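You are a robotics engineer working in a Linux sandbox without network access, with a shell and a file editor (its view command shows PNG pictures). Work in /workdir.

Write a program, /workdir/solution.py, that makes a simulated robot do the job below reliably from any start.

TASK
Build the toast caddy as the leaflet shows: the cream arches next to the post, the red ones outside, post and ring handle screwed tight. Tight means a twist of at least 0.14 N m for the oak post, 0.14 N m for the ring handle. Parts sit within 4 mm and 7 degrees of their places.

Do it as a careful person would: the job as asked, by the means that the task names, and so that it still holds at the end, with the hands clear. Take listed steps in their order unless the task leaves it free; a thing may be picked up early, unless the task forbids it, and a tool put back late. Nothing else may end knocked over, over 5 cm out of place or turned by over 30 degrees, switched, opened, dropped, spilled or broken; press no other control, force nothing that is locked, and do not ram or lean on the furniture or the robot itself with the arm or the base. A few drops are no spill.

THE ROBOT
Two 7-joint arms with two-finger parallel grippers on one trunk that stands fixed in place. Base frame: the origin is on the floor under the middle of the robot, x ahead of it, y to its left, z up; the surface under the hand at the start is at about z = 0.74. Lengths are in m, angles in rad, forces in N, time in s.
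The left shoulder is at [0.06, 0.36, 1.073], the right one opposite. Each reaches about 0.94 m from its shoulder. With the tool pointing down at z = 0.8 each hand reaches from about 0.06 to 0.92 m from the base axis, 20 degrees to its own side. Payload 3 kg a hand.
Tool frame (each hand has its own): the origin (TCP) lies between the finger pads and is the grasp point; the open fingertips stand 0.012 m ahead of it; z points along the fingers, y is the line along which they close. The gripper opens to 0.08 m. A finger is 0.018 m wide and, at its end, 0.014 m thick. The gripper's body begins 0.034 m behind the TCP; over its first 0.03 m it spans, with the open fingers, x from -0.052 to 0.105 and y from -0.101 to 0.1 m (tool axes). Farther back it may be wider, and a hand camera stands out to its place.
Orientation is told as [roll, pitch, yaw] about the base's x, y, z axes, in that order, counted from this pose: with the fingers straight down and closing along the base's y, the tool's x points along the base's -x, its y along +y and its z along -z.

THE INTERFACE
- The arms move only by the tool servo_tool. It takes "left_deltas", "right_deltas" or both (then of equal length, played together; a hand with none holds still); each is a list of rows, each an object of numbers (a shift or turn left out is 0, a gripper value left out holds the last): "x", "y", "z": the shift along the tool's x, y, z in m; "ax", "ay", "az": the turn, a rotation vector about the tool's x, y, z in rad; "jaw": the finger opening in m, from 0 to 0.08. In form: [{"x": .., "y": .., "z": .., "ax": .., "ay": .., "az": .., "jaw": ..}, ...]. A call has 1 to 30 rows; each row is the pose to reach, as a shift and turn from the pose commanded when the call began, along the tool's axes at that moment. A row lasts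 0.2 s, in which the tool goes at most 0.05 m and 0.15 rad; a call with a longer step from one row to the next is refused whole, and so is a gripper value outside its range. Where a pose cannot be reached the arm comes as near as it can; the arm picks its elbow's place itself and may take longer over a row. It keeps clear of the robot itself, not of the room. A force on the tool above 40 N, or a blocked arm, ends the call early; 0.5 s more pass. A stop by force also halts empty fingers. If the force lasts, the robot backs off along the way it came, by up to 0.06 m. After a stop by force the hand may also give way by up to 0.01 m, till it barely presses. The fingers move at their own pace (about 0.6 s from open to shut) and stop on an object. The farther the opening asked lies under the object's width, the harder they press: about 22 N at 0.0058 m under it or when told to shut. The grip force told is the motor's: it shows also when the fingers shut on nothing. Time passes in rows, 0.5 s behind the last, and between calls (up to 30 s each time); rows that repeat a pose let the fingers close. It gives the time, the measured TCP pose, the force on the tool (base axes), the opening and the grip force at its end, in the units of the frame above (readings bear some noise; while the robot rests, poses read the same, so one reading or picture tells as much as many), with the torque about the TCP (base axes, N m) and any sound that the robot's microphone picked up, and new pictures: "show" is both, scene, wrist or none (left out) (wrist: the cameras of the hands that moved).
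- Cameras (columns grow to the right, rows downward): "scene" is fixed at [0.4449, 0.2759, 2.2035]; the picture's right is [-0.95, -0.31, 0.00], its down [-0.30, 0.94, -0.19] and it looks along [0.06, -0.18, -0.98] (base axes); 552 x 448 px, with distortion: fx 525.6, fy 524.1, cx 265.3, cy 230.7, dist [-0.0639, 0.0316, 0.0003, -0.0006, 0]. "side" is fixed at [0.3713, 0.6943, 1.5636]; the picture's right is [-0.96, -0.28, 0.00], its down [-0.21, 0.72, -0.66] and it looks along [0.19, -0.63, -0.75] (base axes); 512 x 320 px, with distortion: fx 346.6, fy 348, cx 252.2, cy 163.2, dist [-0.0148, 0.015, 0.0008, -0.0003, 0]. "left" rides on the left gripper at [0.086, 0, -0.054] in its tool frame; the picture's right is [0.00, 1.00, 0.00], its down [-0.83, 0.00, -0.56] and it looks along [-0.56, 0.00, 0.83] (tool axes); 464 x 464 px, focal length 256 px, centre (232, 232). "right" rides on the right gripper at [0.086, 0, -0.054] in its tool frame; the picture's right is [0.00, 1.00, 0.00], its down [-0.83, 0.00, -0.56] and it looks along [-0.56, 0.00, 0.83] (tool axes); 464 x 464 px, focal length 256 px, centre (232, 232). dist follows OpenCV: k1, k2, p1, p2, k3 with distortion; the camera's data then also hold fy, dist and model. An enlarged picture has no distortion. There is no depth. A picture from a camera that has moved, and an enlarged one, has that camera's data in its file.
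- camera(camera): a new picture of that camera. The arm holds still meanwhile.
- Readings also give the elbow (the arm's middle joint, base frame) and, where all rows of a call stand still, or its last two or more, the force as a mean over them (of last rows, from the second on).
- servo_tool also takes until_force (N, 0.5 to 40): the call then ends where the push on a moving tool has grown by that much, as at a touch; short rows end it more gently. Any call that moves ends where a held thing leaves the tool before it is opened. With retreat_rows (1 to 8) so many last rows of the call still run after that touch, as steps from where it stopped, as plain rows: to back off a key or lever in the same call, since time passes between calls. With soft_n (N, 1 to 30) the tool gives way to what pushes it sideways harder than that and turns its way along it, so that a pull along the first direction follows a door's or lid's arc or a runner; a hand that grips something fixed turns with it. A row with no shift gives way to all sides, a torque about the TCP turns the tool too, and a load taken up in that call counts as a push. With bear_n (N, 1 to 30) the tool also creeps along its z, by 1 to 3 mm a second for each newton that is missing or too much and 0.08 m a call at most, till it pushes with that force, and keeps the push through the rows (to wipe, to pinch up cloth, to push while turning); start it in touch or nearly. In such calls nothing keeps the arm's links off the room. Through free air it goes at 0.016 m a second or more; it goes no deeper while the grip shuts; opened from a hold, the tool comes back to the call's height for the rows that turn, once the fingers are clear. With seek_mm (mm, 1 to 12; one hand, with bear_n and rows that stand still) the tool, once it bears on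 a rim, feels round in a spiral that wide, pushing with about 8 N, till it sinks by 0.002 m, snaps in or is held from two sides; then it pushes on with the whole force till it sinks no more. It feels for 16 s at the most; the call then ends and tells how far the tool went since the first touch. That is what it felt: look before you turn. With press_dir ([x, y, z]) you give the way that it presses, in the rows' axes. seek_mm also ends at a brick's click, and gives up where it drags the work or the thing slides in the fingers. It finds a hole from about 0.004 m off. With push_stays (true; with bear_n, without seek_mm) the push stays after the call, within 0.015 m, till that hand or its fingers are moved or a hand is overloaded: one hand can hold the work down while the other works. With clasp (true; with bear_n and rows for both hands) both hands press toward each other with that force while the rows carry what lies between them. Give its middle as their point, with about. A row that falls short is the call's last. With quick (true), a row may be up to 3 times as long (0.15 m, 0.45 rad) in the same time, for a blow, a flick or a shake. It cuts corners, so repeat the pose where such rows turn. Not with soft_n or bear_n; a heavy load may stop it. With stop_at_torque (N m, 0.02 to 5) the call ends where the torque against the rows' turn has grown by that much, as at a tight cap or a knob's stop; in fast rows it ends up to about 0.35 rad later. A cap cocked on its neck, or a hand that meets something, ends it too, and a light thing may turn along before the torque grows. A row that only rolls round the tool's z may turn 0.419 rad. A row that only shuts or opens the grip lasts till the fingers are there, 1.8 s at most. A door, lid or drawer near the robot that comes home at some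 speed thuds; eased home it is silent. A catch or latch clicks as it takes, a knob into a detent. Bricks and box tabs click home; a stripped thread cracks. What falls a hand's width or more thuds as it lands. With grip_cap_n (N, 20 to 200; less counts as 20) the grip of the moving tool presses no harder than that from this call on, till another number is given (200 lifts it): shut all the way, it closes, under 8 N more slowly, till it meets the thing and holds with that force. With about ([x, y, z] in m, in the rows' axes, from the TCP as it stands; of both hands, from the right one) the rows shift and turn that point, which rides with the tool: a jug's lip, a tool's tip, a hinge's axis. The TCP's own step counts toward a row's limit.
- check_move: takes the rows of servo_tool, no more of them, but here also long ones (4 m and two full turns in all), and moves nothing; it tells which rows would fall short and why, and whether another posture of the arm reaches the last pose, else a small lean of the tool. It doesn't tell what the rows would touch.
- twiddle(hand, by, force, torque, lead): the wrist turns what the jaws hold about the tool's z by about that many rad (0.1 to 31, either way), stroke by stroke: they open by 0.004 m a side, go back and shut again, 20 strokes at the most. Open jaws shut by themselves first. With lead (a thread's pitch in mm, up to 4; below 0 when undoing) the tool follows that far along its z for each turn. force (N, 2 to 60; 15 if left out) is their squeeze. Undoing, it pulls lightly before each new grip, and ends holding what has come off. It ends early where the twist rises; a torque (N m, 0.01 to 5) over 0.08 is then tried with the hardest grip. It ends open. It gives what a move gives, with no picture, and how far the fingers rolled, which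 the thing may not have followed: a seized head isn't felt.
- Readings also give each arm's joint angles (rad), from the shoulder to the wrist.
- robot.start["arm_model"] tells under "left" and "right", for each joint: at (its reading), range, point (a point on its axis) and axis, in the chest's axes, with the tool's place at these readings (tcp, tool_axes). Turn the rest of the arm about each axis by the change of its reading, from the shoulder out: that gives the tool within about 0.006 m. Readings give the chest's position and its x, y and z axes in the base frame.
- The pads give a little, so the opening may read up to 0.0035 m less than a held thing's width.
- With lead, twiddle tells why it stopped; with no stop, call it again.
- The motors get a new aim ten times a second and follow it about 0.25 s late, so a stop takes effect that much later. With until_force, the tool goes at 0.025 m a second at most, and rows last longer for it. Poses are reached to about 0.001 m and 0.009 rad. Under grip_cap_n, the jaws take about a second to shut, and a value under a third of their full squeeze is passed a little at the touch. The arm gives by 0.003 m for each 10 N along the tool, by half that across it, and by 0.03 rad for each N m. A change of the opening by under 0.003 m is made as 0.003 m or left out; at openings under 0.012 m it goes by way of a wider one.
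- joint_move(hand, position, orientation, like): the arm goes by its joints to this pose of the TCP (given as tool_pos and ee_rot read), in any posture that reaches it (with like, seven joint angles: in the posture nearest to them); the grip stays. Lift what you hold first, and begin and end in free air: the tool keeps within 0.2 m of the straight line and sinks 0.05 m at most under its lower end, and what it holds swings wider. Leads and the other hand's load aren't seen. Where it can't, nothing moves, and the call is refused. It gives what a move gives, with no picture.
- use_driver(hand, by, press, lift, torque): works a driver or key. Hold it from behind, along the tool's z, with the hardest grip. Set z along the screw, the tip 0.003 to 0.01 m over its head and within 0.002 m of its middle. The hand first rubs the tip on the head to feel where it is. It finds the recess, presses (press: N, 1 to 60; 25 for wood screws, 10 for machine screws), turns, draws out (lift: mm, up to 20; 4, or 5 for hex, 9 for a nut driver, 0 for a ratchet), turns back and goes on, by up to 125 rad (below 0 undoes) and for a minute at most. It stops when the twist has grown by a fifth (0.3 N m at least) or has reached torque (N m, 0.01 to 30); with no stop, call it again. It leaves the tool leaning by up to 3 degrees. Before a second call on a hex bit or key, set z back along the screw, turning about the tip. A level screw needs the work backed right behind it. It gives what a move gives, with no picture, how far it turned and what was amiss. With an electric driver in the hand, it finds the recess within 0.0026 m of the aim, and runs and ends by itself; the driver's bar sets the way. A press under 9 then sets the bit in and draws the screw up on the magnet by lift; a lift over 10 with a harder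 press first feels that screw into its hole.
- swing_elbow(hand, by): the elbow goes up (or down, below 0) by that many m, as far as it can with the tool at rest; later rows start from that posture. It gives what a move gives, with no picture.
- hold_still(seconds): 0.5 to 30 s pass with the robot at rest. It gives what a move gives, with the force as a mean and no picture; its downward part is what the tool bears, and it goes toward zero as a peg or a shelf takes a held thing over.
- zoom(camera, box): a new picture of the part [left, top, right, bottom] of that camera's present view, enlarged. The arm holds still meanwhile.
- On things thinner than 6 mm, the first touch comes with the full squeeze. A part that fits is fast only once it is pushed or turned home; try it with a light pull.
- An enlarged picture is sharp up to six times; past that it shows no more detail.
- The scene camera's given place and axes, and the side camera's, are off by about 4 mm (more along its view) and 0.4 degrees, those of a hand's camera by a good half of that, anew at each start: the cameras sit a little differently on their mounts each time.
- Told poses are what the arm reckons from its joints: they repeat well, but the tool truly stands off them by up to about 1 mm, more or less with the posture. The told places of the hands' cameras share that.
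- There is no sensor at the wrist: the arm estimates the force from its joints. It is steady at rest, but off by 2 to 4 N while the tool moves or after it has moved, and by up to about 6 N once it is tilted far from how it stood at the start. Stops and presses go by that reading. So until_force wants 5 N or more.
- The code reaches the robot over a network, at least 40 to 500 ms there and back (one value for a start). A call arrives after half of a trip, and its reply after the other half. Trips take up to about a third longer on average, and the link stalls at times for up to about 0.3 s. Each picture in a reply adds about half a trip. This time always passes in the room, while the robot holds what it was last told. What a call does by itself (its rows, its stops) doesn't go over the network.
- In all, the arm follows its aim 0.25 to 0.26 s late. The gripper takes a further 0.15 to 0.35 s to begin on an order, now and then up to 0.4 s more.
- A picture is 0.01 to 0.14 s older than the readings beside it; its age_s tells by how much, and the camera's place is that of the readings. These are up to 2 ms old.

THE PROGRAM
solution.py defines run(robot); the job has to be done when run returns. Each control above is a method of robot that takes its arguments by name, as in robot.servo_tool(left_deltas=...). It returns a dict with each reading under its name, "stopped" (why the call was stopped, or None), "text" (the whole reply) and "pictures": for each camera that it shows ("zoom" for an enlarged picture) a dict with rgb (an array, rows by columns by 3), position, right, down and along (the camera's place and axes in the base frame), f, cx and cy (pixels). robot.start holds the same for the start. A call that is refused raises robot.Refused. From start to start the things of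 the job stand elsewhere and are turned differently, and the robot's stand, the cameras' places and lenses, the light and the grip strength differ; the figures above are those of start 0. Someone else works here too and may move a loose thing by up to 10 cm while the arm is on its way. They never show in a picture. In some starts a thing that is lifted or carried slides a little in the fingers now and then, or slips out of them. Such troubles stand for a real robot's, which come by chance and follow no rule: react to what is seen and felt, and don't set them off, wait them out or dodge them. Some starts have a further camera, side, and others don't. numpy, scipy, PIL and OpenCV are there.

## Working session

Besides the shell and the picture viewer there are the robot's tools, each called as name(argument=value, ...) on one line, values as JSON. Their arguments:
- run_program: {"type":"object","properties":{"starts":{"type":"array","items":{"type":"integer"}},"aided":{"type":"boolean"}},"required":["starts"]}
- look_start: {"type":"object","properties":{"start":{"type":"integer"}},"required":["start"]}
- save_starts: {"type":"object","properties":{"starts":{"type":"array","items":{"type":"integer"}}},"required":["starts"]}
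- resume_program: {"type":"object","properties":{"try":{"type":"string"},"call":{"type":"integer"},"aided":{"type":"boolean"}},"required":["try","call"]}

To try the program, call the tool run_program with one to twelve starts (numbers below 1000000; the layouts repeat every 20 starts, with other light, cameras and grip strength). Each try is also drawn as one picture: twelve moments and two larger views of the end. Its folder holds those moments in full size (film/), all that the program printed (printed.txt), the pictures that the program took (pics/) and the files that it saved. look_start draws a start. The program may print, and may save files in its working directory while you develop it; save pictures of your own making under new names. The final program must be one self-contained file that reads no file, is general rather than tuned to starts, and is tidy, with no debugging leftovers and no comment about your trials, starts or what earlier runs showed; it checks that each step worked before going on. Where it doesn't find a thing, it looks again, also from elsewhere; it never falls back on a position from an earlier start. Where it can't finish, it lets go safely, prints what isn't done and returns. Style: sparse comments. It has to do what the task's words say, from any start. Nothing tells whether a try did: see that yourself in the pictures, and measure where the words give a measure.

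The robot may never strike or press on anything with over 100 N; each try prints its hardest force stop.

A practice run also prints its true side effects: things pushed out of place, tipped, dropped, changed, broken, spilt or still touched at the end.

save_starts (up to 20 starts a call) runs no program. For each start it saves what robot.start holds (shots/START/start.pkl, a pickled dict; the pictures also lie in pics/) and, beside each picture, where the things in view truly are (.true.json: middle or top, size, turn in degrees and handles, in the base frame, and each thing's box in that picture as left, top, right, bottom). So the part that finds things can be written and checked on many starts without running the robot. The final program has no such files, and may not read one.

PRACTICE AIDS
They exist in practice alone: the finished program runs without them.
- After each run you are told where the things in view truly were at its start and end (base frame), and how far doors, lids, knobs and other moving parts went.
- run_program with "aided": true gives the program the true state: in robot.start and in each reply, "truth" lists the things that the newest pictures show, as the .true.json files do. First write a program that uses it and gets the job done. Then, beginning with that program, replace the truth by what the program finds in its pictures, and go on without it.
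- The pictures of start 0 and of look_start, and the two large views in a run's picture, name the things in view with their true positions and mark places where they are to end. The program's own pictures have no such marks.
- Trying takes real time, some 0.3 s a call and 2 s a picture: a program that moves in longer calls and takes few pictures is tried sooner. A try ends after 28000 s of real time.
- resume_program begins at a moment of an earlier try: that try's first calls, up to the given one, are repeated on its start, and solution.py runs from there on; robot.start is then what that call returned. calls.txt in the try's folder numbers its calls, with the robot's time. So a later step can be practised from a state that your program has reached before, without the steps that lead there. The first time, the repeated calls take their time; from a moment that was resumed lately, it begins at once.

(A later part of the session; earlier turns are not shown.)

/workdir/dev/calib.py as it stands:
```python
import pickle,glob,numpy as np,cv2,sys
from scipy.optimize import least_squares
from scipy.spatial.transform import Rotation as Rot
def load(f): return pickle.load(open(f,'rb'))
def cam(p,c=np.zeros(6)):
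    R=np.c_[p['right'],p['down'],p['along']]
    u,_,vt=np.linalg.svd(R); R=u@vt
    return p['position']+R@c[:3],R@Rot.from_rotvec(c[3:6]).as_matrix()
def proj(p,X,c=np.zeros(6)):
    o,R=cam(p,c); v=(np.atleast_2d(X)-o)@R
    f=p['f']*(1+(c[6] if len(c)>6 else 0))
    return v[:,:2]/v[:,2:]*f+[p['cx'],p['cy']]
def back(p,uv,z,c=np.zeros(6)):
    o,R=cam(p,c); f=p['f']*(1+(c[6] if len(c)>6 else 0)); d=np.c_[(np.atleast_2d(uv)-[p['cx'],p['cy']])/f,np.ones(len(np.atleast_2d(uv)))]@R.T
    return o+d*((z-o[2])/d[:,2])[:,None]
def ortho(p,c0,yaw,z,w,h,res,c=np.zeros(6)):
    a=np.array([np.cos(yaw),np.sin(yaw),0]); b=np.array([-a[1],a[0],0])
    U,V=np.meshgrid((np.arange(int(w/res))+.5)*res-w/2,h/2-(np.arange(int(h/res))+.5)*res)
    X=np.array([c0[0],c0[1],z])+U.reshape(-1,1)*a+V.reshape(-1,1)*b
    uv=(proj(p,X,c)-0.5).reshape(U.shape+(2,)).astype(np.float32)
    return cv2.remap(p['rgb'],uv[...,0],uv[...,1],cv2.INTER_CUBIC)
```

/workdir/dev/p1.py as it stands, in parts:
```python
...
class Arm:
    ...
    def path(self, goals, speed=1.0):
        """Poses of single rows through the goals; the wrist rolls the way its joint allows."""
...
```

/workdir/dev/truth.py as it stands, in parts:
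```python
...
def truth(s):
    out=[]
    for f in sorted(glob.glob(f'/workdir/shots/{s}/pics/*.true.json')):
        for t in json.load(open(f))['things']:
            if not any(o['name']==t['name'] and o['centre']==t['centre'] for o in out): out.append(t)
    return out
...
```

run_program(starts=[20,21,22,23,24,25,26,27,28,29], aided=true)

```text
start 20: the program ran to its end; ended at 104 s after 75 calls; force stops 0; side effects: none; picture: runs/005_start20/film.png
truly, at the start (base frame, m): toast caddy base middle [0.606, -0.022, 0.755], turned 12.0 degrees; tall arch middle [0.537, 0.334, 0.795], turned -90.0 degrees; tall arch middle [0.537, 0.264, 0.795], turned -90.0 degrees; low arch middle [0.537, 0.369, 0.785], turned -90.0 degrees; low arch middle [0.537, 0.299, 0.785], turned -90.0 degrees; tall arch middle [0.517, -0.287, 0.795], turned -88.0 degrees; tall arch middle [0.519, -0.322, 0.795], turned -88.0 degrees; low arch middle [0.516, -0.252, 0.785], turned -88.0 degrees; low arch middle [0.52, -0.356, 0.785], turned -88.0 degrees; crumb tray middle [0.683, 0.173, 0.747], turned -29.0 degrees; butter pot middle [0.716, 0.438, 0.768], turned -101.0 degrees; crumb tray middle [0.635, -0.213, 0.755], turned 123.0 degrees; jam pot middle [0.71, -0.362, 0.768], turned -88.0 degrees; oak post middle [0.647, 0.412, 0.81], turned -90.0 degrees; ring handle middle [0.664, -0.438, 0.752], turned 178.0 degrees; teal drying board middle [0.612, 0.337, 0.753], turned -90.0 degrees
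truly, at the end (base frame, m): toast caddy base middle [0.606, -0.022, 0.755], turned 12.0 degrees; tall arch middle [0.537, 0.334, 0.795], turned -90.0 degrees; tall arch middle [0.537, 0.264, 0.795], turned -90.0 degrees; low arch middle [0.537, 0.369, 0.785], turned -90.0 degrees; low arch middle [0.537, 0.299, 0.785], turned -90.0 degrees; tall arch middle [0.517, -0.287, 0.795], turned -88.0 degrees; tall arch middle [0.519, -0.322, 0.795], turned -88.0 degrees; low arch middle [0.516, -0.252, 0.785], turned -88.0 degrees; low arch middle [0.52, -0.356, 0.785], turned -88.0 degrees; crumb tray middle [0.683, 0.173, 0.747], turned -29.0 degrees; butter pot middle [0.716, 0.438, 0.768], turned -101.0 degrees; crumb tray middle [0.635, -0.213, 0.755], turned 123.0 degrees; jam pot middle [0.71, -0.362, 0.768], turned -88.0 degrees; oak post middle [0.647, 0.412, 0.81], turned -90.0 degrees; ring handle middle [0.664, -0.438, 0.752], turned 178.0 degrees; teal drying board middle [0.594, -0.322, 0.753], turned -88.0 degrees
short left [0.197 0.854] [0.945 0.048 1.075] [ 0.34  0.96  0.    0.67 -0.    1.47  1.89] -1.0 [ 0.302  1.063 -0.271  0.52   0.211  1.609  0.867]
short left [0.199 0.19 ] [0.922 0.022 1.021] [0.34 1.04 0.04 0.63 0.04 1.48 1.22] -1.0 [ 0.297  1.079 -0.264  0.489  0.208  1.623  0.871]

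start 21: the program ran to its end; ended at 109 s after 75 calls; force stops 0; side effects: none; picture: runs/005_start21/film.png
truly, at the start (base frame, m): toast caddy base middle [0.552, -0.03, 0.755], turned 107.0 degrees; tall arch middle [0.47, 0.302, 0.795], turned -92.0 degrees; tall arch middle [0.467, 0.232, 0.795], turned -92.0 degrees; low arch middle [0.472, 0.337, 0.785], turned -92.0 degrees; low arch middle [0.469, 0.267, 0.785], turned -92.0 degrees; tall arch middle [0.47, -0.337, 0.795], turned -90.0 degrees; tall arch middle [0.47, -0.372, 0.795], turned -90.0 degrees; low arch middle [0.47, -0.302, 0.785], turned -90.0 degrees; low arch middle [0.47, -0.407, 0.785], turned -90.0 degrees; crumb tray middle [0.664, 0.301, 0.755], turned -20.0 degrees; butter pot middle [0.402, 0.387, 0.768], turned -171.0 degrees; crumb tray middle [0.634, -0.332, 0.755], turned -111.0 degrees; jam pot middle [0.66, -0.42, 0.768], turned -90.0 degrees; oak post middle [0.583, 0.375, 0.81], turned -92.0 degrees; ring handle middle [0.638, -0.491, 0.754], turned -33.0 degrees; teal drying board middle [0.545, -0.375, 0.753], turned -90.0 degrees
truly, at the end (base frame, m): toast caddy base middle [0.552, -0.03, 0.755], turned 107.0 degrees; tall arch middle [0.47, 0.302, 0.795], turned -92.0 degrees; tall arch middle [0.467, 0.232, 0.795], turned -92.0 degrees; low arch middle [0.472, 0.337, 0.785], turned -92.0 degrees; low arch middle [0.469, 0.267, 0.785], turned -92.0 degrees; tall arch middle [0.47, -0.337, 0.795], turned -90.0 degrees; tall arch middle [0.47, -0.372, 0.795], turned -90.0 degrees; low arch middle [0.47, -0.302, 0.785], turned -90.0 degrees; low arch middle [0.47, -0.407, 0.785], turned -90.0 degrees; crumb tray middle [0.664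, 0.301, 0.755], turned -20.0 degrees; butter pot middle [0.402, 0.387, 0.768], turned -171.0 degrees; crumb tray middle [0.634, -0.332, 0.755], turned -111.0 degrees; jam pot middle [0.66, -0.42, 0.768], turned -90.0 degrees; oak post middle [0.583, 0.375, 0.81], turned -92.0 degrees; ring handle middle [0.638, -0.491, 0.754], turned -33.0 degrees; teal drying board middle [0.545, -0.375, 0.753], turned -90.0 degrees
short right [0.141 0.04 ] [ 0.898 -0.056  1.075] [ 0.35  0.84  0.    0.87 -0.    1.39  1.92] -1.0 [ 0.358  1.112 -0.433  0.464  0.408  1.599  1.707]
short right [0.144 0.66 ] [ 0.876 -0.029  1.021] [0.35 0.9  0.02 0.87 0.07 1.37 1.23] -1.0 [ 0.346  1.077 -0.333  0.518  0.316  1.569  1.71 ]

start 22: the program ran to its end; ended at 104 s after 75 calls; force stops 0; side effects: none; picture: runs/005_start22/film.png
truly, at the start (base frame, m): toast caddy base middle [0.644, 0.06, 0.755], turned -103.0 degrees; tall arch middle [0.525, 0.386, 0.795], turned -85.0 degrees; tall arch middle [0.532, 0.316, 0.795], turned -85.0 degrees; low arch middle [0.522, 0.421, 0.785], turned -85.0 degrees; low arch middle [0.528, 0.351, 0.785], turned -85.0 degrees; tall arch middle [0.52, -0.237, 0.795], turned -90.0 degrees; tall arch middle [0.52, -0.272, 0.795], turned -90.0 degrees; low arch middle [0.52, -0.202, 0.785], turned -90.0 degrees; low arch middle [0.52, -0.307, 0.785], turned -90.0 degrees; crumb tray middle [0.659, 0.357, 0.755], turned -85.0 degrees; butter pot middle [0.756, 0.353, 0.768], turned 19.0 degrees; crumb tray middle [0.658, -0.214, 0.755], turned -151.0 degrees; jam pot middle [0.71, -0.32, 0.768], turned -90.0 degrees; oak post middle [0.627, 0.474, 0.81], turned -85.0 degrees; ring handle middle [0.61, -0.358, 0.757],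 turned -111.0 degrees; teal drying board middle [0.595, -0.275, 0.753], turned -90.0 degrees
truly, at the end (base frame, m): toast caddy base middle [0.644, 0.06, 0.755], turned -103.0 degrees; tall arch middle [0.525, 0.386, 0.795], turned -85.0 degrees; tall arch middle [0.532, 0.316, 0.795], turned -85.0 degrees; low arch middle [0.522, 0.421, 0.785], turned -85.0 degrees; low arch middle [0.528, 0.351, 0.785], turned -85.0 degrees; tall arch middle [0.52, -0.237, 0.795], turned -90.0 degrees; tall arch middle [0.52, -0.272, 0.795], turned -90.0 degrees; low arch middle [0.52, -0.202, 0.785], turned -90.0 degrees; low arch middle [0.52, -0.307, 0.785], turned -90.0 degrees; crumb tray middle [0.659, 0.357, 0.755], turned -85.0 degrees; butter pot middle [0.756, 0.353, 0.768], turned 19.0 degrees; crumb tray middle [0.658, -0.214, 0.755], turned -151.0 degrees; jam pot middle [0.71, -0.32, 0.768], turned -90.0 degrees; oak post middle [0.627, 0.474, 0.81], turned -85.0 degrees; ring handle middle [0.61, -0.358, 0.757], turned -111.0 degrees; teal drying board middle [0.599, 0.396, 0.753], turned -85.0 degrees
short left [0.209 0.24 ] [0.932 0.004 1.075] [ 0.39  0.82  0.    0.96 -0.    1.12 -1.01] -1.0 [ 0.274  1.065 -0.103  0.492  0.077  1.621 -0.932]
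short left [0.172 0.458] [0.905 0.026 1.021] [ 0.38  1.38 -0.01 -0.   -0.02  1.77 -0.32] -1.0 [ 0.276  1.061 -0.105  0.496  0.079  1.62  -0.923]

start 23: the program crashed; ended at 43 s after 36 calls; force stops 0; side effects: none; picture: runs/005_start23/film.png
truly, at the start (base frame, m): toast caddy base middle [0.55, 0.057, 0.755], turned 82.0 degrees; tall arch middle [0.366, 0.376, 0.795], turned -91.0 degrees; tall arch middle [0.365, 0.306, 0.795], turned -91.0 degrees; low arch middle [0.367, 0.411, 0.785], turned -91.0 degrees; low arch middle [0.366, 0.341, 0.785], turned -91.0 degrees; tall arch middle [0.37, -0.237, 0.795], turned -90.0 degrees; tall arch middle [0.37, -0.272, 0.795], turned -90.0 degrees; low arch middle [0.37, -0.202, 0.785], turned -90.0 degrees; low arch middle [0.37, -0.307, 0.785], turned -90.0 degrees; crumb tray middle [0.478, 0.336, 0.755], turned -123.0 degrees; butter pot middle [0.578, 0.466, 0.768], turned 31.0 degrees; crumb tray middle [0.522, -0.242, 0.755], turned -16.0 degrees; jam pot middle [0.56, -0.32, 0.768], turned -90.0 degrees; oak post middle [0.478, 0.452, 0.81], turned -91.0 degrees; ring handle middle [0.452, -0.428, 0.749], turned 146.0 degrees; teal drying board middle [0.445, -0.275, 0.753], turned -90.0 degrees
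truly, at the end (base frame, m): toast caddy base middle [0.55, 0.057, 0.755], turned 82.0 degrees; tall arch middle [0.366, 0.376, 0.795], turned -91.0 degrees; tall arch middle [0.365, 0.306, 0.795], turned -91.0 degrees; low arch middle [0.367, 0.411, 0.785], turned -91.0 degrees; low arch middle [0.366, 0.341, 0.785], turned -91.0 degrees; tall arch middle [0.37, -0.237, 0.795], turned -90.0 degrees; tall arch middle [0.37, -0.272, 0.795], turned -90.0 degrees; low arch middle [0.37, -0.202, 0.785], turned -90.0 degrees; low arch middle [0.37, -0.307, 0.785], turned -90.0 degrees; crumb tray middle [0.478, 0.336, 0.755], turned -123.0 degrees; butter pot middle [0.578, 0.466, 0.768], turned 31.0 degrees; crumb tray middle [0.522, -0.242, 0.755], turned -16.0 degrees; jam pot middle [0.56, -0.32, 0.768], turned -90.0 degrees; oak post middle [0.478, 0.452, 0.81], turned -91.0 degrees; ring handle middle [0.452, -0.428, 0.749], turned 146.0 degrees; teal drying board middle [0.441, 0.377, 0.753], turned -91.0 degrees
Traceback (most recent call last):
  File "solution.py", line 229, in run
    c=np.array(t['centre']); n=t['name']; yaw=np.radians(t['yaw'])
                                                         ~^^^^^^^
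KeyError: 'yaw'

start 24: the program ran to its end; ended at 128 s after 76 calls; force stops 0; side effects: none; picture: runs/005_start24/film.png
truly, at the start (base frame, m): toast caddy base middle [0.61, 0.005, 0.755], turned 140.0 degrees; tall arch middle [0.524, 0.323, 0.795], turned -86.0 degrees; tall arch middle [0.529, 0.253, 0.795], turned -86.0 degrees; low arch middle [0.521, 0.358, 0.785], turned -86.0 degrees; low arch middle [0.526, 0.288, 0.785], turned -86.0 degrees; tall arch middle [0.52, -0.287, 0.795], turned -90.0 degrees; tall arch middle [0.52, -0.322, 0.795], turned -90.0 degrees; low arch middle [0.52, -0.252, 0.785], turned -90.0 degrees; low arch middle [0.52, -0.357, 0.785], turned -90.0 degrees; crumb tray middle [0.671, 0.337, 0.755], turned 138.0 degrees; butter pot middle [0.556, 0.412, 0.768], turned -97.0 degrees; crumb tray middle [0.685, -0.283, 0.755], turned -56.0 degrees; jam pot middle [0.71, -0.37, 0.768], turned -90.0 degrees; oak post middle [0.627, 0.409, 0.81], turned -86.0 degrees; ring handle middle [0.565, -0.504, 0.749], turned -95.0 degrees; teal drying board middle [0.598, 0.332, 0.753], turned -86.0 degrees
truly, at the end (base frame, m): toast caddy base middle [0.61, 0.005, 0.755], turned 140.0 degrees; tall arch middle [0.524, 0.323, 0.795], turned -86.0 degrees; tall arch middle [0.529, 0.253, 0.795], turned -86.0 degrees; low arch middle [0.521, 0.358, 0.785], turned -86.0 degrees; low arch middle [0.526, 0.288, 0.785], turned -86.0 degrees; tall arch middle [0.52, -0.287, 0.795], turned -90.0 degrees; tall arch middle [0.52, -0.322, 0.795], turned -90.0 degrees; low arch middle [0.52, -0.252, 0.785], turned -90.0 degrees; low arch middle [0.52, -0.357, 0.785], turned -90.0 degrees; crumb tray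 middle [0.671, 0.337, 0.755], turned 138.0 degrees; butter pot middle [0.556, 0.412, 0.768], turned -97.0 degrees; crumb tray middle [0.685, -0.283, 0.755], turned -56.0 degrees; jam pot middle [0.71, -0.37, 0.768], turned -90.0 degrees; oak post middle [0.627, 0.409, 0.81], turned -86.0 degrees; ring handle middle [0.565, -0.504, 0.749], turned -95.0 degrees; teal drying board middle [0.598, 0.332, 0.753], turned -86.0 degrees
short left [0.198 0.315] [0.933 0.003 1.075] [ 0.39  0.9   0.    0.79 -0.    1.42 -1.18] -1.0 [ 0.286  1.087 -0.066  0.447  0.044  1.637 -1.002]
short left [0.159 0.393] [0.911 0.03  1.021] [ 0.39  0.95 -0.01  0.79 -0.03  1.46 -0.49] -1.0 [ 0.288  1.082 -0.066  0.457  0.044  1.632 -1.002]

start 25: the program ran to its end; ended at 99 s after 76 calls; force stops 0; side effects: none; picture: runs/005_start25/film.png
truly, at the start (base frame, m): toast caddy base middle [0.63, 0.05, 0.755], turned -90.0 degrees; tall arch middle [0.52, 0.372, 0.795], turned -90.0 degrees; tall arch middle [0.52, 0.302, 0.795], turned -90.0 degrees; low arch middle [0.52, 0.407, 0.785], turned -90.0 degrees; low arch middle [0.52, 0.337, 0.785], turned -90.0 degrees; tall arch middle [0.52, -0.237, 0.795], turned -90.0 degrees; tall arch middle [0.52, -0.272, 0.795], turned -90.0 degrees; low arch middle [0.52, -0.202, 0.785], turned -90.0 degrees; low arch middle [0.52, -0.307, 0.785], turned -90.0 degrees; crumb tray middle [0.685, 0.298, 0.755], turned 117.0 degrees; butter pot middle [0.484, 0.494, 0.765], turned -40.0 degrees; crumb tray middle [0.676, -0.198, 0.755], turned -150.0 degrees; jam pot middle [0.71, -0.32, 0.768], turned -90.0 degrees; oak post middle [0.63, 0.45, 0.81], turned -90.0 degrees; ring handle middle [0.544, -0.357, 0.757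], turned -107.0 degrees; teal drying board middle [0.595, -0.275, 0.753], turned -90.0 degrees
truly, at the end (base frame, m): toast caddy base middle [0.63, 0.05, 0.755], turned -90.0 degrees; tall arch middle [0.52, 0.372, 0.795], turned -90.0 degrees; tall arch middle [0.52, 0.302, 0.795], turned -90.0 degrees; low arch middle [0.52, 0.407, 0.785], turned -90.0 degrees; low arch middle [0.52, 0.337, 0.785], turned -90.0 degrees; tall arch middle [0.52, -0.237, 0.795], turned -90.0 degrees; tall arch middle [0.52, -0.272, 0.795], turned -90.0 degrees; low arch middle [0.52, -0.202, 0.785], turned -90.0 degrees; low arch middle [0.52, -0.307, 0.785], turned -90.0 degrees; crumb tray middle [0.685, 0.298, 0.755], turned 117.0 degrees; butter pot middle [0.484, 0.494, 0.765], turned -40.0 degrees; crumb tray middle [0.676, -0.198, 0.755], turned -150.0 degrees; jam pot middle [0.71, -0.32, 0.768], turned -90.0 degrees; oak post middle [0.63, 0.45, 0.81], turned -90.0 degrees; ring handle middle [0.544, -0.357, 0.757], turned -107.0 degrees; teal drying board middle [0.595, 0.375, 0.753], turned -90.0 degrees
short right [0.121 1.25 ] [ 0.894 -0.028  1.075] [ 0.38  1.    0.    0.58 -0.    1.54  1.91] -1.0 [ 0.37   1.131 -0.199  0.387  0.18   1.6    0.583]
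short right [0.12  0.554] [ 0.871 -0.002  1.021] [0.38 1.06 0.02 0.58 0.06 1.51 1.23] -1.0 [ 0.375  1.114 -0.199  0.421  0.18   1.585  0.59 ]

start 26: the program ran to its end; ended at 112 s after 75 calls; force stops 0; side effects: none; picture: runs/005_start26/film.png
truly, at the start (base frame, m): toast caddy base middle [0.562, 0.045, 0.755], turned 5.0 degrees; tall arch middle [0.475, 0.376, 0.795], turned -96.0 degrees; tall arch middle [0.468, 0.306, 0.795], turned -96.0 degrees; low arch middle [0.479, 0.41, 0.785], turned -96.0 degrees; low arch middle [0.471, 0.341, 0.785], turned -96.0 degrees; tall arch middle [0.47, -0.237, 0.795], turned -90.0 degrees; tall arch middle [0.47, -0.272, 0.795], turned -90.0 degrees; low arch middle [0.47, -0.202, 0.785], turned -90.0 degrees; low arch middle [0.47, -0.307, 0.785], turned -90.0 degrees; crumb tray middle [0.591, 0.29, 0.755], turned 98.0 degrees; butter pot middle [0.687, 0.359, 0.768], turned -146.0 degrees; crumb tray middle [0.6, -0.23, 0.755], turned -90.0 degrees; jam pot middle [0.495, -0.141, 0.76], turned -15.0 degrees; oak post middle [0.593, 0.441, 0.81], turned -96.0 degrees; ring handle middle [0.55, -0.365, 0.76], turned 116.0 degrees; teal drying board middle [0.55, 0.37, 0.753], turned -96.0 degrees
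truly, at the end (base frame, m): toast caddy base middle [0.562, 0.045, 0.755], turned 5.0 degrees; tall arch middle [0.475, 0.376, 0.795], turned -96.0 degrees; tall arch middle [0.468, 0.306, 0.795], turned -96.0 degrees; low arch middle [0.479, 0.41, 0.785], turned -96.0 degrees; low arch middle [0.471, 0.341, 0.785], turned -96.0 degrees; tall arch middle [0.47, -0.237, 0.795], turned -90.0 degrees; tall arch middle [0.47, -0.272, 0.795], turned -90.0 degrees; low arch middle [0.47, -0.202, 0.785], turned -90.0 degrees; low arch middle [0.47, -0.307, 0.785], turned -90.0 degrees; crumb tray middle [0.591, 0.29, 0.755], turned 98.0 degrees; butter pot middle [0.687, 0.359, 0.768], turned -146.0 degrees; crumb tray middle [0.6, -0.23, 0.755], turned -90.0 degrees; jam pot middle [0.495, -0.141, 0.76], turned -15.0 degrees; oak post middle [0.593, 0.441, 0.81], turned -96.0 degrees; ring handle middle [0.55, -0.365, 0.76], turned 116.0 degrees; teal drying board middle [0.55, 0.37, 0.753], turned -96.0 degrees
short left [0.114 0.484] [0.88  0.071 1.075] [ 0.34  0.87  0.    0.81 -0.    1.44  1.89] -1.0 [ 0.358  1.066 -0.337  0.473  0.286  1.646  1.278]
short left [0.123 0.238] [0.857 0.045 1.021] [0.35 0.93 0.02 0.81 0.07 1.42 1.2 ] -1.0 [ 0.361  1.066 -0.335  0.475  0.284  1.644  1.279]

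start 27: the program crashed; ended at 57 s after 36 calls; force stops 0; side effects: none; picture: runs/005_start27/film.png
truly, at the start (base frame, m): toast caddy base middle [0.569, 0.09, 0.755], turned -88.0 degrees; tall arch middle [0.42, 0.422, 0.795], turned -90.0 degrees; tall arch middle [0.42, 0.352, 0.795], turned -90.0 degrees; low arch middle [0.42, 0.457, 0.785], turned -90.0 degrees; low arch middle [0.42, 0.387, 0.785], turned -90.0 degrees; tall arch middle [0.423, -0.184, 0.795], turned -91.0 degrees; tall arch middle [0.422, -0.219, 0.795], turned -91.0 degrees; low arch middle [0.423, -0.149, 0.785], turned -91.0 degrees; low arch middle [0.422, -0.254, 0.785], turned -91.0 degrees; crumb tray middle [0.571, 0.333, 0.755], turned 6.0 degrees; butter pot middle [0.603, 0.515, 0.768], turned -119.0 degrees; crumb tray middle [0.534, -0.219, 0.755], turned -75.0 degrees; jam pot middle [0.612, -0.27, 0.768], turned -91.0 degrees; oak post middle [0.53, 0.5, 0.81], turned -90.0 degrees; ring handle middle [0.532, -0.323, 0.757], turned 165.0 degrees; teal drying board middle [0.495, 0.425, 0.753], turned -90.0 degrees
truly, at the end (base frame, m): toast caddy base middle [0.569, 0.09, 0.755], turned -88.0 degrees; tall arch middle [0.42, 0.422, 0.795], turned -90.0 degrees; tall arch middle [0.42, 0.352, 0.795], turned -90.0 degrees; low arch middle [0.42, 0.457, 0.785], turned -90.0 degrees; low arch middle [0.42, 0.387, 0.785], turned -90.0 degrees; tall arch middle [0.423, -0.184, 0.795], turned -91.0 degrees; tall arch middle [0.422, -0.219, 0.795], turned -91.0 degrees; low arch middle [0.423, -0.149, 0.785], turned -91.0 degrees; low arch middle [0.422, -0.254, 0.785], turned -91.0 degrees; crumb tray middle [0.571, 0.333, 0.755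], turned 6.0 degrees; butter pot middle [0.603, 0.515, 0.768], turned -119.0 degrees; crumb tray middle [0.534, -0.219, 0.755], turned -75.0 degrees; jam pot middle [0.612, -0.27, 0.768], turned -91.0 degrees; oak post middle [0.53, 0.5, 0.81], turned -90.0 degrees; ring handle middle [0.532, -0.323, 0.757], turned 165.0 degrees; teal drying board middle [0.495, 0.425, 0.753], turned -90.0 degrees
Traceback (most recent call last):
  File "solution.py", line 229, in run
    c=np.array(t['centre']); n=t['name']; yaw=np.radians(t['yaw'])
                                                         ~^^^^^^^
KeyError: 'yaw'

start 28: the program ran to its end; ended at 123 s after 75 calls; force stops 0; side effects: none; picture: runs/005_start28/film.png
truly, at the start (base frame, m): toast caddy base middle [0.48, -0.1, 0.755], turned -90.0 degrees; tall arch middle [0.365, 0.21, 0.795], turned -85.0 degrees; tall arch middle [0.372, 0.14, 0.795], turned -85.0 degrees; low arch middle [0.362, 0.245, 0.785], turned -85.0 degrees; low arch middle [0.368, 0.175, 0.785], turned -85.0 degrees; tall arch middle [0.364, -0.376, 0.795], turned -89.0 degrees; tall arch middle [0.365, -0.411, 0.795], turned -89.0 degrees; low arch middle [0.363, -0.341, 0.785], turned -89.0 degrees; low arch middle [0.365, -0.446, 0.785], turned -89.0 degrees; crumb tray middle [0.567, 0.21, 0.755], turned 166.0 degrees; butter pot middle [0.59, 0.134, 0.768], turned 7.0 degrees; crumb tray middle [0.537, -0.348, 0.755], turned 0.0 degrees; jam pot middle [0.556, -0.456, 0.768], turned -89.0 degrees; oak post middle [0.468, 0.297, 0.81], turned -85.0 degrees; ring handle middle [0.341, -0.529, 0.752], turned 173.0 degrees; teal drying board middle [0.44, -0.413, 0.753], turned -89.0 degrees
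truly, at the end (base frame, m): toast caddy base middle [0.48, -0.1, 0.755], turned -90.0 degrees; tall arch middle [0.365, 0.21, 0.795], turned -85.0 degrees; tall arch middle [0.372, 0.14, 0.795], turned -85.0 degrees; low arch middle [0.362, 0.245, 0.785], turned -85.0 degrees; low arch middle [0.368, 0.175, 0.785], turned -85.0 degrees; tall arch middle [0.364, -0.376, 0.795], turned -89.0 degrees; tall arch middle [0.365, -0.411, 0.795], turned -89.0 degrees; low arch middle [0.363, -0.341, 0.785], turned -89.0 degrees; low arch middle [0.365, -0.446, 0.785], turned -89.0 degrees; crumb tray middle [0.567, 0.21, 0.755], turned 166.0 degrees; butter pot middle [0.59, 0.134, 0.768], turned 7.0 degrees; crumb tray middle [0.537, -0.348, 0.755], turned 0.0 degrees; jam pot middle [0.556, -0.456, 0.768], turned -89.0 degrees; oak post middle [0.468, 0.297, 0.81], turned -85.0 degrees; ring handle middle [0.341, -0.529, 0.752], turned 173.0 degrees; teal drying board middle [0.44, -0.413, 0.753], turned -89.0 degrees

start 29: the program ran to its end; ended at 103 s after 76 calls; force stops 0; side effects: none; picture: runs/005_start29/film.png
truly, at the start (base frame, m): toast caddy base middle [0.674, -0.042, 0.755], turned -89.0 degrees; tall arch middle [0.574, 0.288, 0.795], turned -95.0 degrees; tall arch middle [0.568, 0.218, 0.795], turned -95.0 degrees; low arch middle [0.577, 0.323, 0.785], turned -95.0 degrees; low arch middle [0.571, 0.253, 0.785], turned -95.0 degrees; tall arch middle [0.566, -0.322, 0.795], turned -89.0 degrees; tall arch middle [0.567, -0.357, 0.795], turned -89.0 degrees; low arch middle [0.566, -0.287, 0.785], turned -89.0 degrees; low arch middle [0.567, -0.392, 0.785], turned -89.0 degrees; crumb tray middle [0.751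, 0.207, 0.755], turned 85.0 degrees; butter pot middle [0.816, 0.332, 0.767], turned -65.0 degrees; crumb tray middle [0.75, -0.308, 0.755], turned 153.0 degrees; jam pot middle [0.757, -0.403, 0.768], turned -89.0 degrees; oak post middle [0.691, 0.355, 0.81], turned -95.0 degrees; ring handle middle [0.683, -0.444, 0.757], turned -146.0 degrees; teal drying board middle [0.649, 0.284, 0.753], turned -95.0 degrees
truly, at the end (base frame, m): toast caddy base middle [0.674, -0.042, 0.755], turned -89.0 degrees; tall arch middle [0.574, 0.288, 0.795], turned -95.0 degrees; tall arch middle [0.568, 0.218, 0.795], turned -95.0 degrees; low arch middle [0.577, 0.323, 0.785], turned -95.0 degrees; low arch middle [0.571, 0.253, 0.785], turned -95.0 degrees; tall arch middle [0.566, -0.322, 0.795], turned -89.0 degrees; tall arch middle [0.567, -0.357, 0.795], turned -89.0 degrees; low arch middle [0.566, -0.287, 0.785], turned -89.0 degrees; low arch middle [0.567, -0.392, 0.785], turned -89.0 degrees; crumb tray middle [0.751, 0.207, 0.755], turned 85.0 degrees; butter pot middle [0.816, 0.332, 0.767], turned -65.0 degrees; crumb tray middle [0.75, -0.308, 0.755], turned 153.0 degrees; jam pot middle [0.757, -0.403, 0.768], turned -89.0 degrees; oak post middle [0.691, 0.355, 0.81], turned -95.0 degrees; ring handle middle [0.683, -0.444, 0.757], turned -146.0 degrees; teal drying board middle [0.642, -0.359, 0.753], turned -89.0 degrees
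short right [0.271 1.931] [ 9.820e-01 -1.000e-03  1.075e+00] [ 0.37  1.01  0.    0.61 -0.    1.49  1.82] -1.0 [ 0.159  0.904  0.059  0.885 -0.075  1.309 -0.269]
short right [0.246 1.136] [0.957 0.023 1.021] [0.38 1.06 0.02 0.61 0.06 1.48 1.14] -1.0 [ 0.199  1.171  0.047  0.398 -0.059  1.539 -0.162]
```

```bash
cd /workdir; cat > dev/data.py <<'E'
import pickle,glob,cv2,numpy as np
def load(f):
    d=pickle.load(open(f,'rb'))
    for p in d: p['rgb']=cv2.imdecode(p.pop('png'),1)
    return d
def runs(pat): 
    return {int(f.split('start')[1].split('/')[0]):f for f in sorted(glob.glob(f'/workdir/runs/{pat}/data.pkl'))}
E
python3 - <<'E'
import sys; sys.path.insert(0,'dev')
from data import *
names={}
for s,f in runs('005*').items():
    seen=set()
    for p in load(f):
        for t in p['truth']:
            if not any(k in t['name'] for k in('arch','pot','tray','post','ring','base','board')) and t['name'] not in seen:
                seen.add(t['name']); print(s,{k:v for k,v in t.items() if k!='box'})
d=load(runs('005*')[25]); print([p['tag'] for p in d])
ims=[cv2.resize(p['rgb'],(310,310),interpolation=cv2.INTER_AREA) for p in d]
while len(ims)%6: ims.append(ims[0]*0)
cv2.imwrite('dev/m.png',np.vstack([np.hstack(ims[i:i+6]) for i in range(0,len(ims),6)])[...,::-1])
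E
```

```text
20 {'name': 'toast caddy leaflet', 'centre': [0.945, 0.048, 0.873], 'size': [0.42, 0.193, 0.265], 'yaw': -91.0, 'tilt': 0, 'foot_top_z': [0.74, 1.005]}
20 {'name': 'red napkin', 'centre': [0.758, -0.571, 0.761], 'corners': [[0.671, -0.617, 0.743], [0.827, -0.641, 0.744], [0.822, -0.49, 0.741], [0.641, -0.524, 0.749]], 'top_z': 0.801, 'own_corners': [[0.763, -0.552, 0.741], [0.854, -0.595, 0.742], [0.822, -0.49, 0.741], [0.657, -0.534, 0.741]], 'lies_open': 0.33}
21 {'name': 'toast caddy leaflet', 'centre': [0.898, -0.056, 0.873], 'size': [0.42, 0.193, 0.265], 'yaw': -90.0, 'tilt': 0, 'foot_top_z': [0.74, 1.005]}
21 {'name': 'red napkin', 'centre': [0.708, -0.622, 0.761], 'corners': [[0.621, -0.668, 0.743], [0.777, -0.692, 0.744], [0.771, -0.54, 0.741], [0.591, -0.574, 0.749]], 'top_z': 0.801, 'own_corners': [[0.713, -0.602, 0.741], [0.804, -0.646, 0.742], [0.771, -0.54, 0.741], [0.607, -0.584, 0.741]], 'lies_open': 0.33}
22 {'name': 'toast caddy leaflet', 'centre': [0.932, 0.004, 0.873], 'size': [0.42, 0.193, 0.265], 'yaw': -80.0, 'tilt': 0, 'foot_top_z': [0.74, 1.005]}
24 {'name': 'toast caddy leaflet', 'centre': [0.933, 0.003, 0.873], 'size': [0.42, 0.193, 0.265], 'yaw': -90.0, 'tilt': 0, 'foot_top_z': [0.74, 1.005]}
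25 {'name': 'toast caddy leaflet', 'centre': [0.894, -0.028, 0.873], 'size': [0.42, 0.193, 0.265], 'yaw': -88.0, 'tilt': 0, 'foot_top_z': [0.74, 1.005]}
26 {'name': 'toast caddy leaflet', 'centre': [0.88, 0.071, 0.873], 'size': [0.42, 0.193, 0.265], 'yaw': -91.0, 'tilt': 0, 'foot_top_z': [0.74, 1.005]}
28 {'name': 'toast caddy leaflet', 'centre': [0.798, -0.12, 0.873], 'size': [0.42, 0.193, 0.265], 'yaw': -106.0, 'tilt': 0, 'foot_top_z': [0.74, 1.005]}
29 {'name': 'toast caddy leaflet', 'centre': [0.982, -0.001, 0.873], 'size': [0.42, 0.193, 0.265], 'yaw': -83.0, 'tilt': 0, 'foot_top_z': [0.74, 1.005]}
['survey', 'survey', 'survey', 'cal', 'cal', 'cal', 'cal', 'tall arch', 'tall arch', 'low arch', 'low arch', 'crumb tray', 'crumb tray', 'butter pot', 'butter pot', 'oak post', 'oak post', 'survey', 'cal', 'cal', 'cal', 'cal', 'tall arch', 'tall arch', 'low arch', 'low arch', 'crumb tray', 'crumb tray', 'jam pot', 'jam pot', 'ring handle', 'ring handle', 'toast caddy leaflet', 'toast caddy leaflet']
```

View /workdir/dev/m.png

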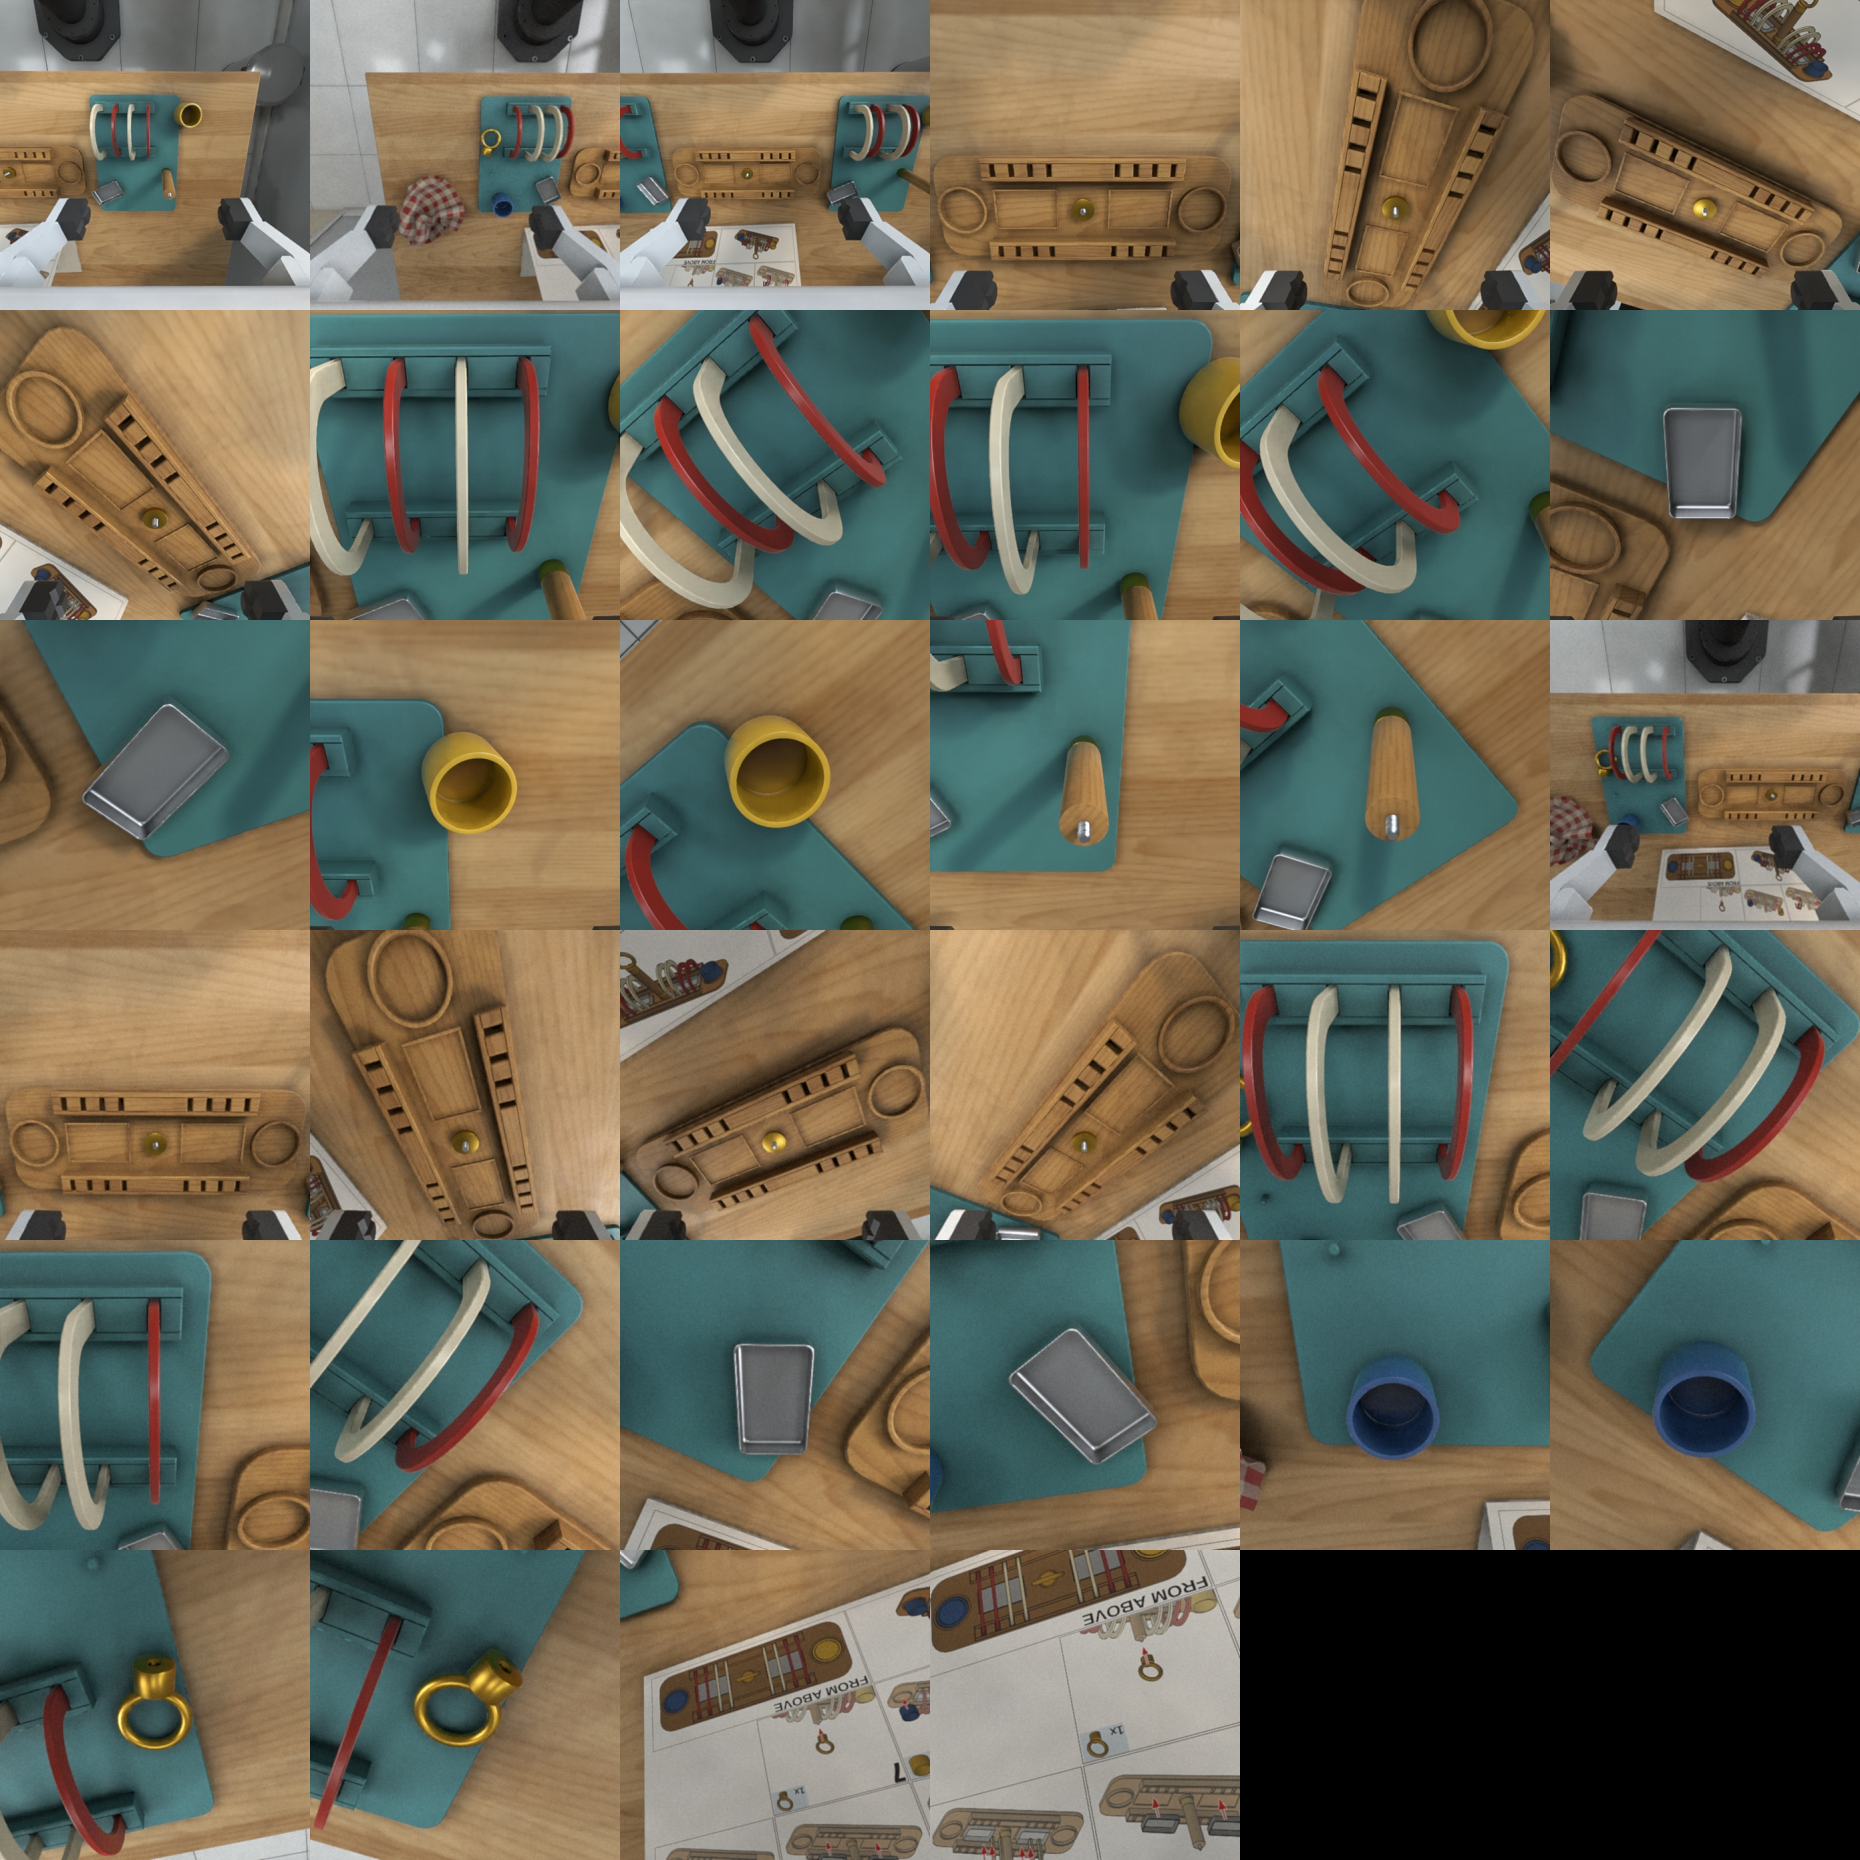

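```bash
cd /workdir
cat > dev/col.py <<'E'
import sys; sys.path.insert(0,'/workdir/dev')
from data import *
import calib
import matplotlib
E
python3 -c "import matplotlib" ; cat > dev/col.py <<'E'
import sys; sys.path.insert(0,'/workdir/dev')
from data import *
import calib
def chroma(rgb):
    l=np.log(rgb.astype(float)+6); return np.stack([l[...,0]-l[...,1],l[...,1]-l[...,2],l.mean(-1)],-1)
def pts(t):
    c=np.array(t['centre']); n=t['name']; rng=np.random.default_rng(0)
    if 'napkin' in n: return c+rng.uniform(-.04,.04,(200,3))*[1,1,0]
    y=np.radians(t['yaw']); a=np.array([np.cos(y),np.sin(y),0]); b=np.array([-a[1],a[0],0])
    if 'arch' in n:
        th=np.linspace(.3,2.8,200); return c*[1,1,0]+np.outer(.052*np.cos(th),b)+np.outer(t['foot_top_z'][1]-.047+.04*np.sin(th),[0,0,1])
    if 'pot' in n: return c+rng.uniform(-.016,.016,(200,3))
    if 'tray' in n: return c+np.outer(rng.uniform(-.03,.03,200),a)+np.outer(rng.uniform(-.018,.018,200),b)
    if 'post' in n: return c+rng.uniform(-1,1,(200,3))*[.006,.006,.035]
    if 'base' in n: return c+np.outer(rng.uniform(-.17,.17,200),a)+np.outer(rng.uniform(-.05,.05,200),b)
    if 'leaf' in n: return c+rng.uniform(-1,1,(200,3))*[.05,.1,.05]
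    if 'board' in n: return c+rng.uniform(-1,1,(200,3))*[.1,.08,0]
    if 'ring' in n: return c+rng.uniform(-1,1,(600,3))*[.025,.025,0]
cols={'tall':(255,200,200),'low ':(255,0,0),'butt':(255,255,0),'jam ':(0,0,255),'crum':(160,160,160),'oak ':(200,100,0),'base':(120,70,30),'leaf':(255,255,255),'teal':(0,200,200),'ring':(0,255,0)}
panels=[]
for s,f in runs('005*').items():
    d=load(f)
    for h in('left','right'):
        ps=[p for p in d if p['hand']==h]
        wood=np.median([np.median(chroma(p['rgb']).reshape(-1,3),0) for p in ps if p['tag']=='cal'],0)
        out={}
        im=np.zeros((400,400,3),np.uint8)
        for p in ps:
            C=chroma(cv2.GaussianBlur(p['rgb'],(0,0),.8))
            for t in p['truth']:
                k='base' if 'base' in t['name'] else 'leaf' if 'leaf' in t['name'] else t['name'][:4]
                if k not in cols or (p['tag']!=t['name'] and k not in('base','leaf','teal')): continue
                uv=calib.proj(p,pts(t)).astype(int); uv=uv[((uv>=0)&(uv<464)).all(1)&(uv[:,1]<(300 if p['f']<300 else 464))]
                v=C[uv[:,1],uv[:,0]]; out.setdefault(k,[]).extend(v)
                for q in v[::1 if k not in('base','leaf','teal') else 8]: cv2.circle(im,(int(150+130*(q[0])),int(280-130*(q[1]))),0,cols[k])
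        print(s,h[0],'wood',wood.round(2),' '.join(f"{k[:3]}({np.median(v,0)[0]:.2f},{np.median(v,0)[1]:.2f},{np.median(v,0)[2]:.1f})" for k,v in out.items() if k in('tall','crum','teal','leaf','butt','jam ','low ') and len(v)))
        for g in np.arange(-1,2.1,.5):
            for g2 in np.arange(-1,2.1,.5): cv2.circle(im,(int(150+130*g),int(280-130*g2)),2 if g==g2==0 else 1,(255,0,255))
        if s in(20,21,24,28): panels.append(im)
cv2.imwrite('dev/m.png',np.vstack([np.hstack(panels[0::2]),np.hstack(panels[1::2])])[...,::-1])
E
python3 dev/col.py
```

```text
20 l wood [0.22 0.31 4.73] tea(-0.45,-0.03,4.4) lea(0.02,0.03,5.2) tal(0.00,0.06,5.0) low(0.82,0.04,4.1) cru(-0.01,-0.01,4.7) but(0.23,0.81,3.8)
20 r wood [0.23 0.3  4.59] tea(-0.45,-0.05,4.4) tal(0.02,0.07,5.0) low(0.52,0.06,4.2) cru(-0.01,-0.03,4.6) jam(-0.31,-0.38,3.6)
21 l wood [0.24 0.33 4.64] tea(-0.44,-0.02,4.4) tal(0.06,0.12,5.2) low(0.95,0.10,4.2) cru(0.01,0.00,4.5) but(0.29,1.02,4.0)
21 r wood [0.21 0.32 4.61] tea(-0.44,-0.02,4.4) lea(0.03,0.05,5.1) tal(0.04,0.13,5.0) low(0.88,0.10,4.2) cru(-0.01,-0.01,4.6) jam(-0.31,-0.37,3.4)
22 l wood [0.23 0.31 4.55] tea(-0.42,-0.03,4.3) lea(0.04,0.03,5.0) tal(0.05,0.11,5.1) low(0.95,0.09,4.1) cru(0.01,-0.02,4.6) but(0.28,0.89,3.7)
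22 r wood [0.23 0.32 4.65] tea(-0.42,-0.02,4.4) tal(0.04,0.13,5.0) low(0.80,0.09,4.0) cru(-0.01,-0.01,4.5) jam(-0.30,-0.37,3.5)
24 l wood [0.21 0.33 4.82] tea(-0.43,-0.01,4.5) lea(0.02,0.04,5.2) tal(0.03,0.10,5.1) low(0.90,0.09,4.3) cru(-0.02,-0.01,4.7) but(0.25,0.89,4.0)
24 r wood [0.23 0.32 4.69] tea(-0.44,-0.03,4.4) tal(0.04,0.12,4.9) low(0.76,0.06,4.0) cru(0.00,-0.02,4.7) jam(-0.28,-0.37,3.6)
25 l wood [0.22 0.34 4.74] tea(-0.48,0.00,4.5) tal(0.02,0.12,5.1) low(0.92,0.10,4.1) cru(-0.04,-0.02,4.7) but(0.30,1.10,3.9)
25 r wood [0.23 0.36 4.73] tea(-0.44,-0.02,4.5) lea(0.02,0.04,5.1) tal(0.03,0.13,5.1) low(0.88,0.11,4.2) cru(-0.02,-0.01,4.7) jam(-0.30,-0.35,3.7)
26 l wood [0.22 0.3  4.66] tea(-0.45,-0.05,4.5) lea(0.02,0.01,5.2) tal(0.02,0.07,5.0) low(0.59,0.00,4.3) cru(-0.01,-0.03,4.8) but(0.25,0.81,3.9)
26 r wood [0.24 0.32 4.81] tea(-0.41,-0.02,4.6) tal(0.06,0.12,5.2) low(0.90,0.08,4.3) cru(0.01,-0.01,4.9) jam(-0.25,-0.36,3.8)
28 l wood [0.23 0.35 4.57] tea(-0.47,-0.03,4.3) tal(0.07,0.16,5.3) low(0.93,0.10,4.2) cru(-0.03,0.00,4.3) but(0.29,1.03,3.7)
28 r wood [0.23 0.36 4.67] tea(-0.46,-0.01,4.5) lea(0.06,0.10,5.0) tal(0.05,0.15,5.2) low(0.60,0.15,4.5) cru(-0.03,0.01,4.4) jam(-0.37,-0.39,3.3)
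29 l wood [0.22 0.33 4.47] tea(-0.44,0.00,4.1) tal(0.03,0.10,4.9) low(0.82,0.06,4.0) cru(-0.01,0.00,4.4) but(0.26,1.08,3.5)
29 r wood [0.22 0.35 4.4 ] tea(-0.46,-0.01,4.3) lea(0.03,0.09,4.9) tal(0.01,0.11,5.0) low(0.90,0.12,4.1) cru(-0.02,0.03,4.4) jam(-0.32,-0.35,3.4)Traceback (most recent call last):
  File "<string>", line 1, in <module>
    import matplotlib
ModuleNotFoundError: No module named 'matplotlib'
```

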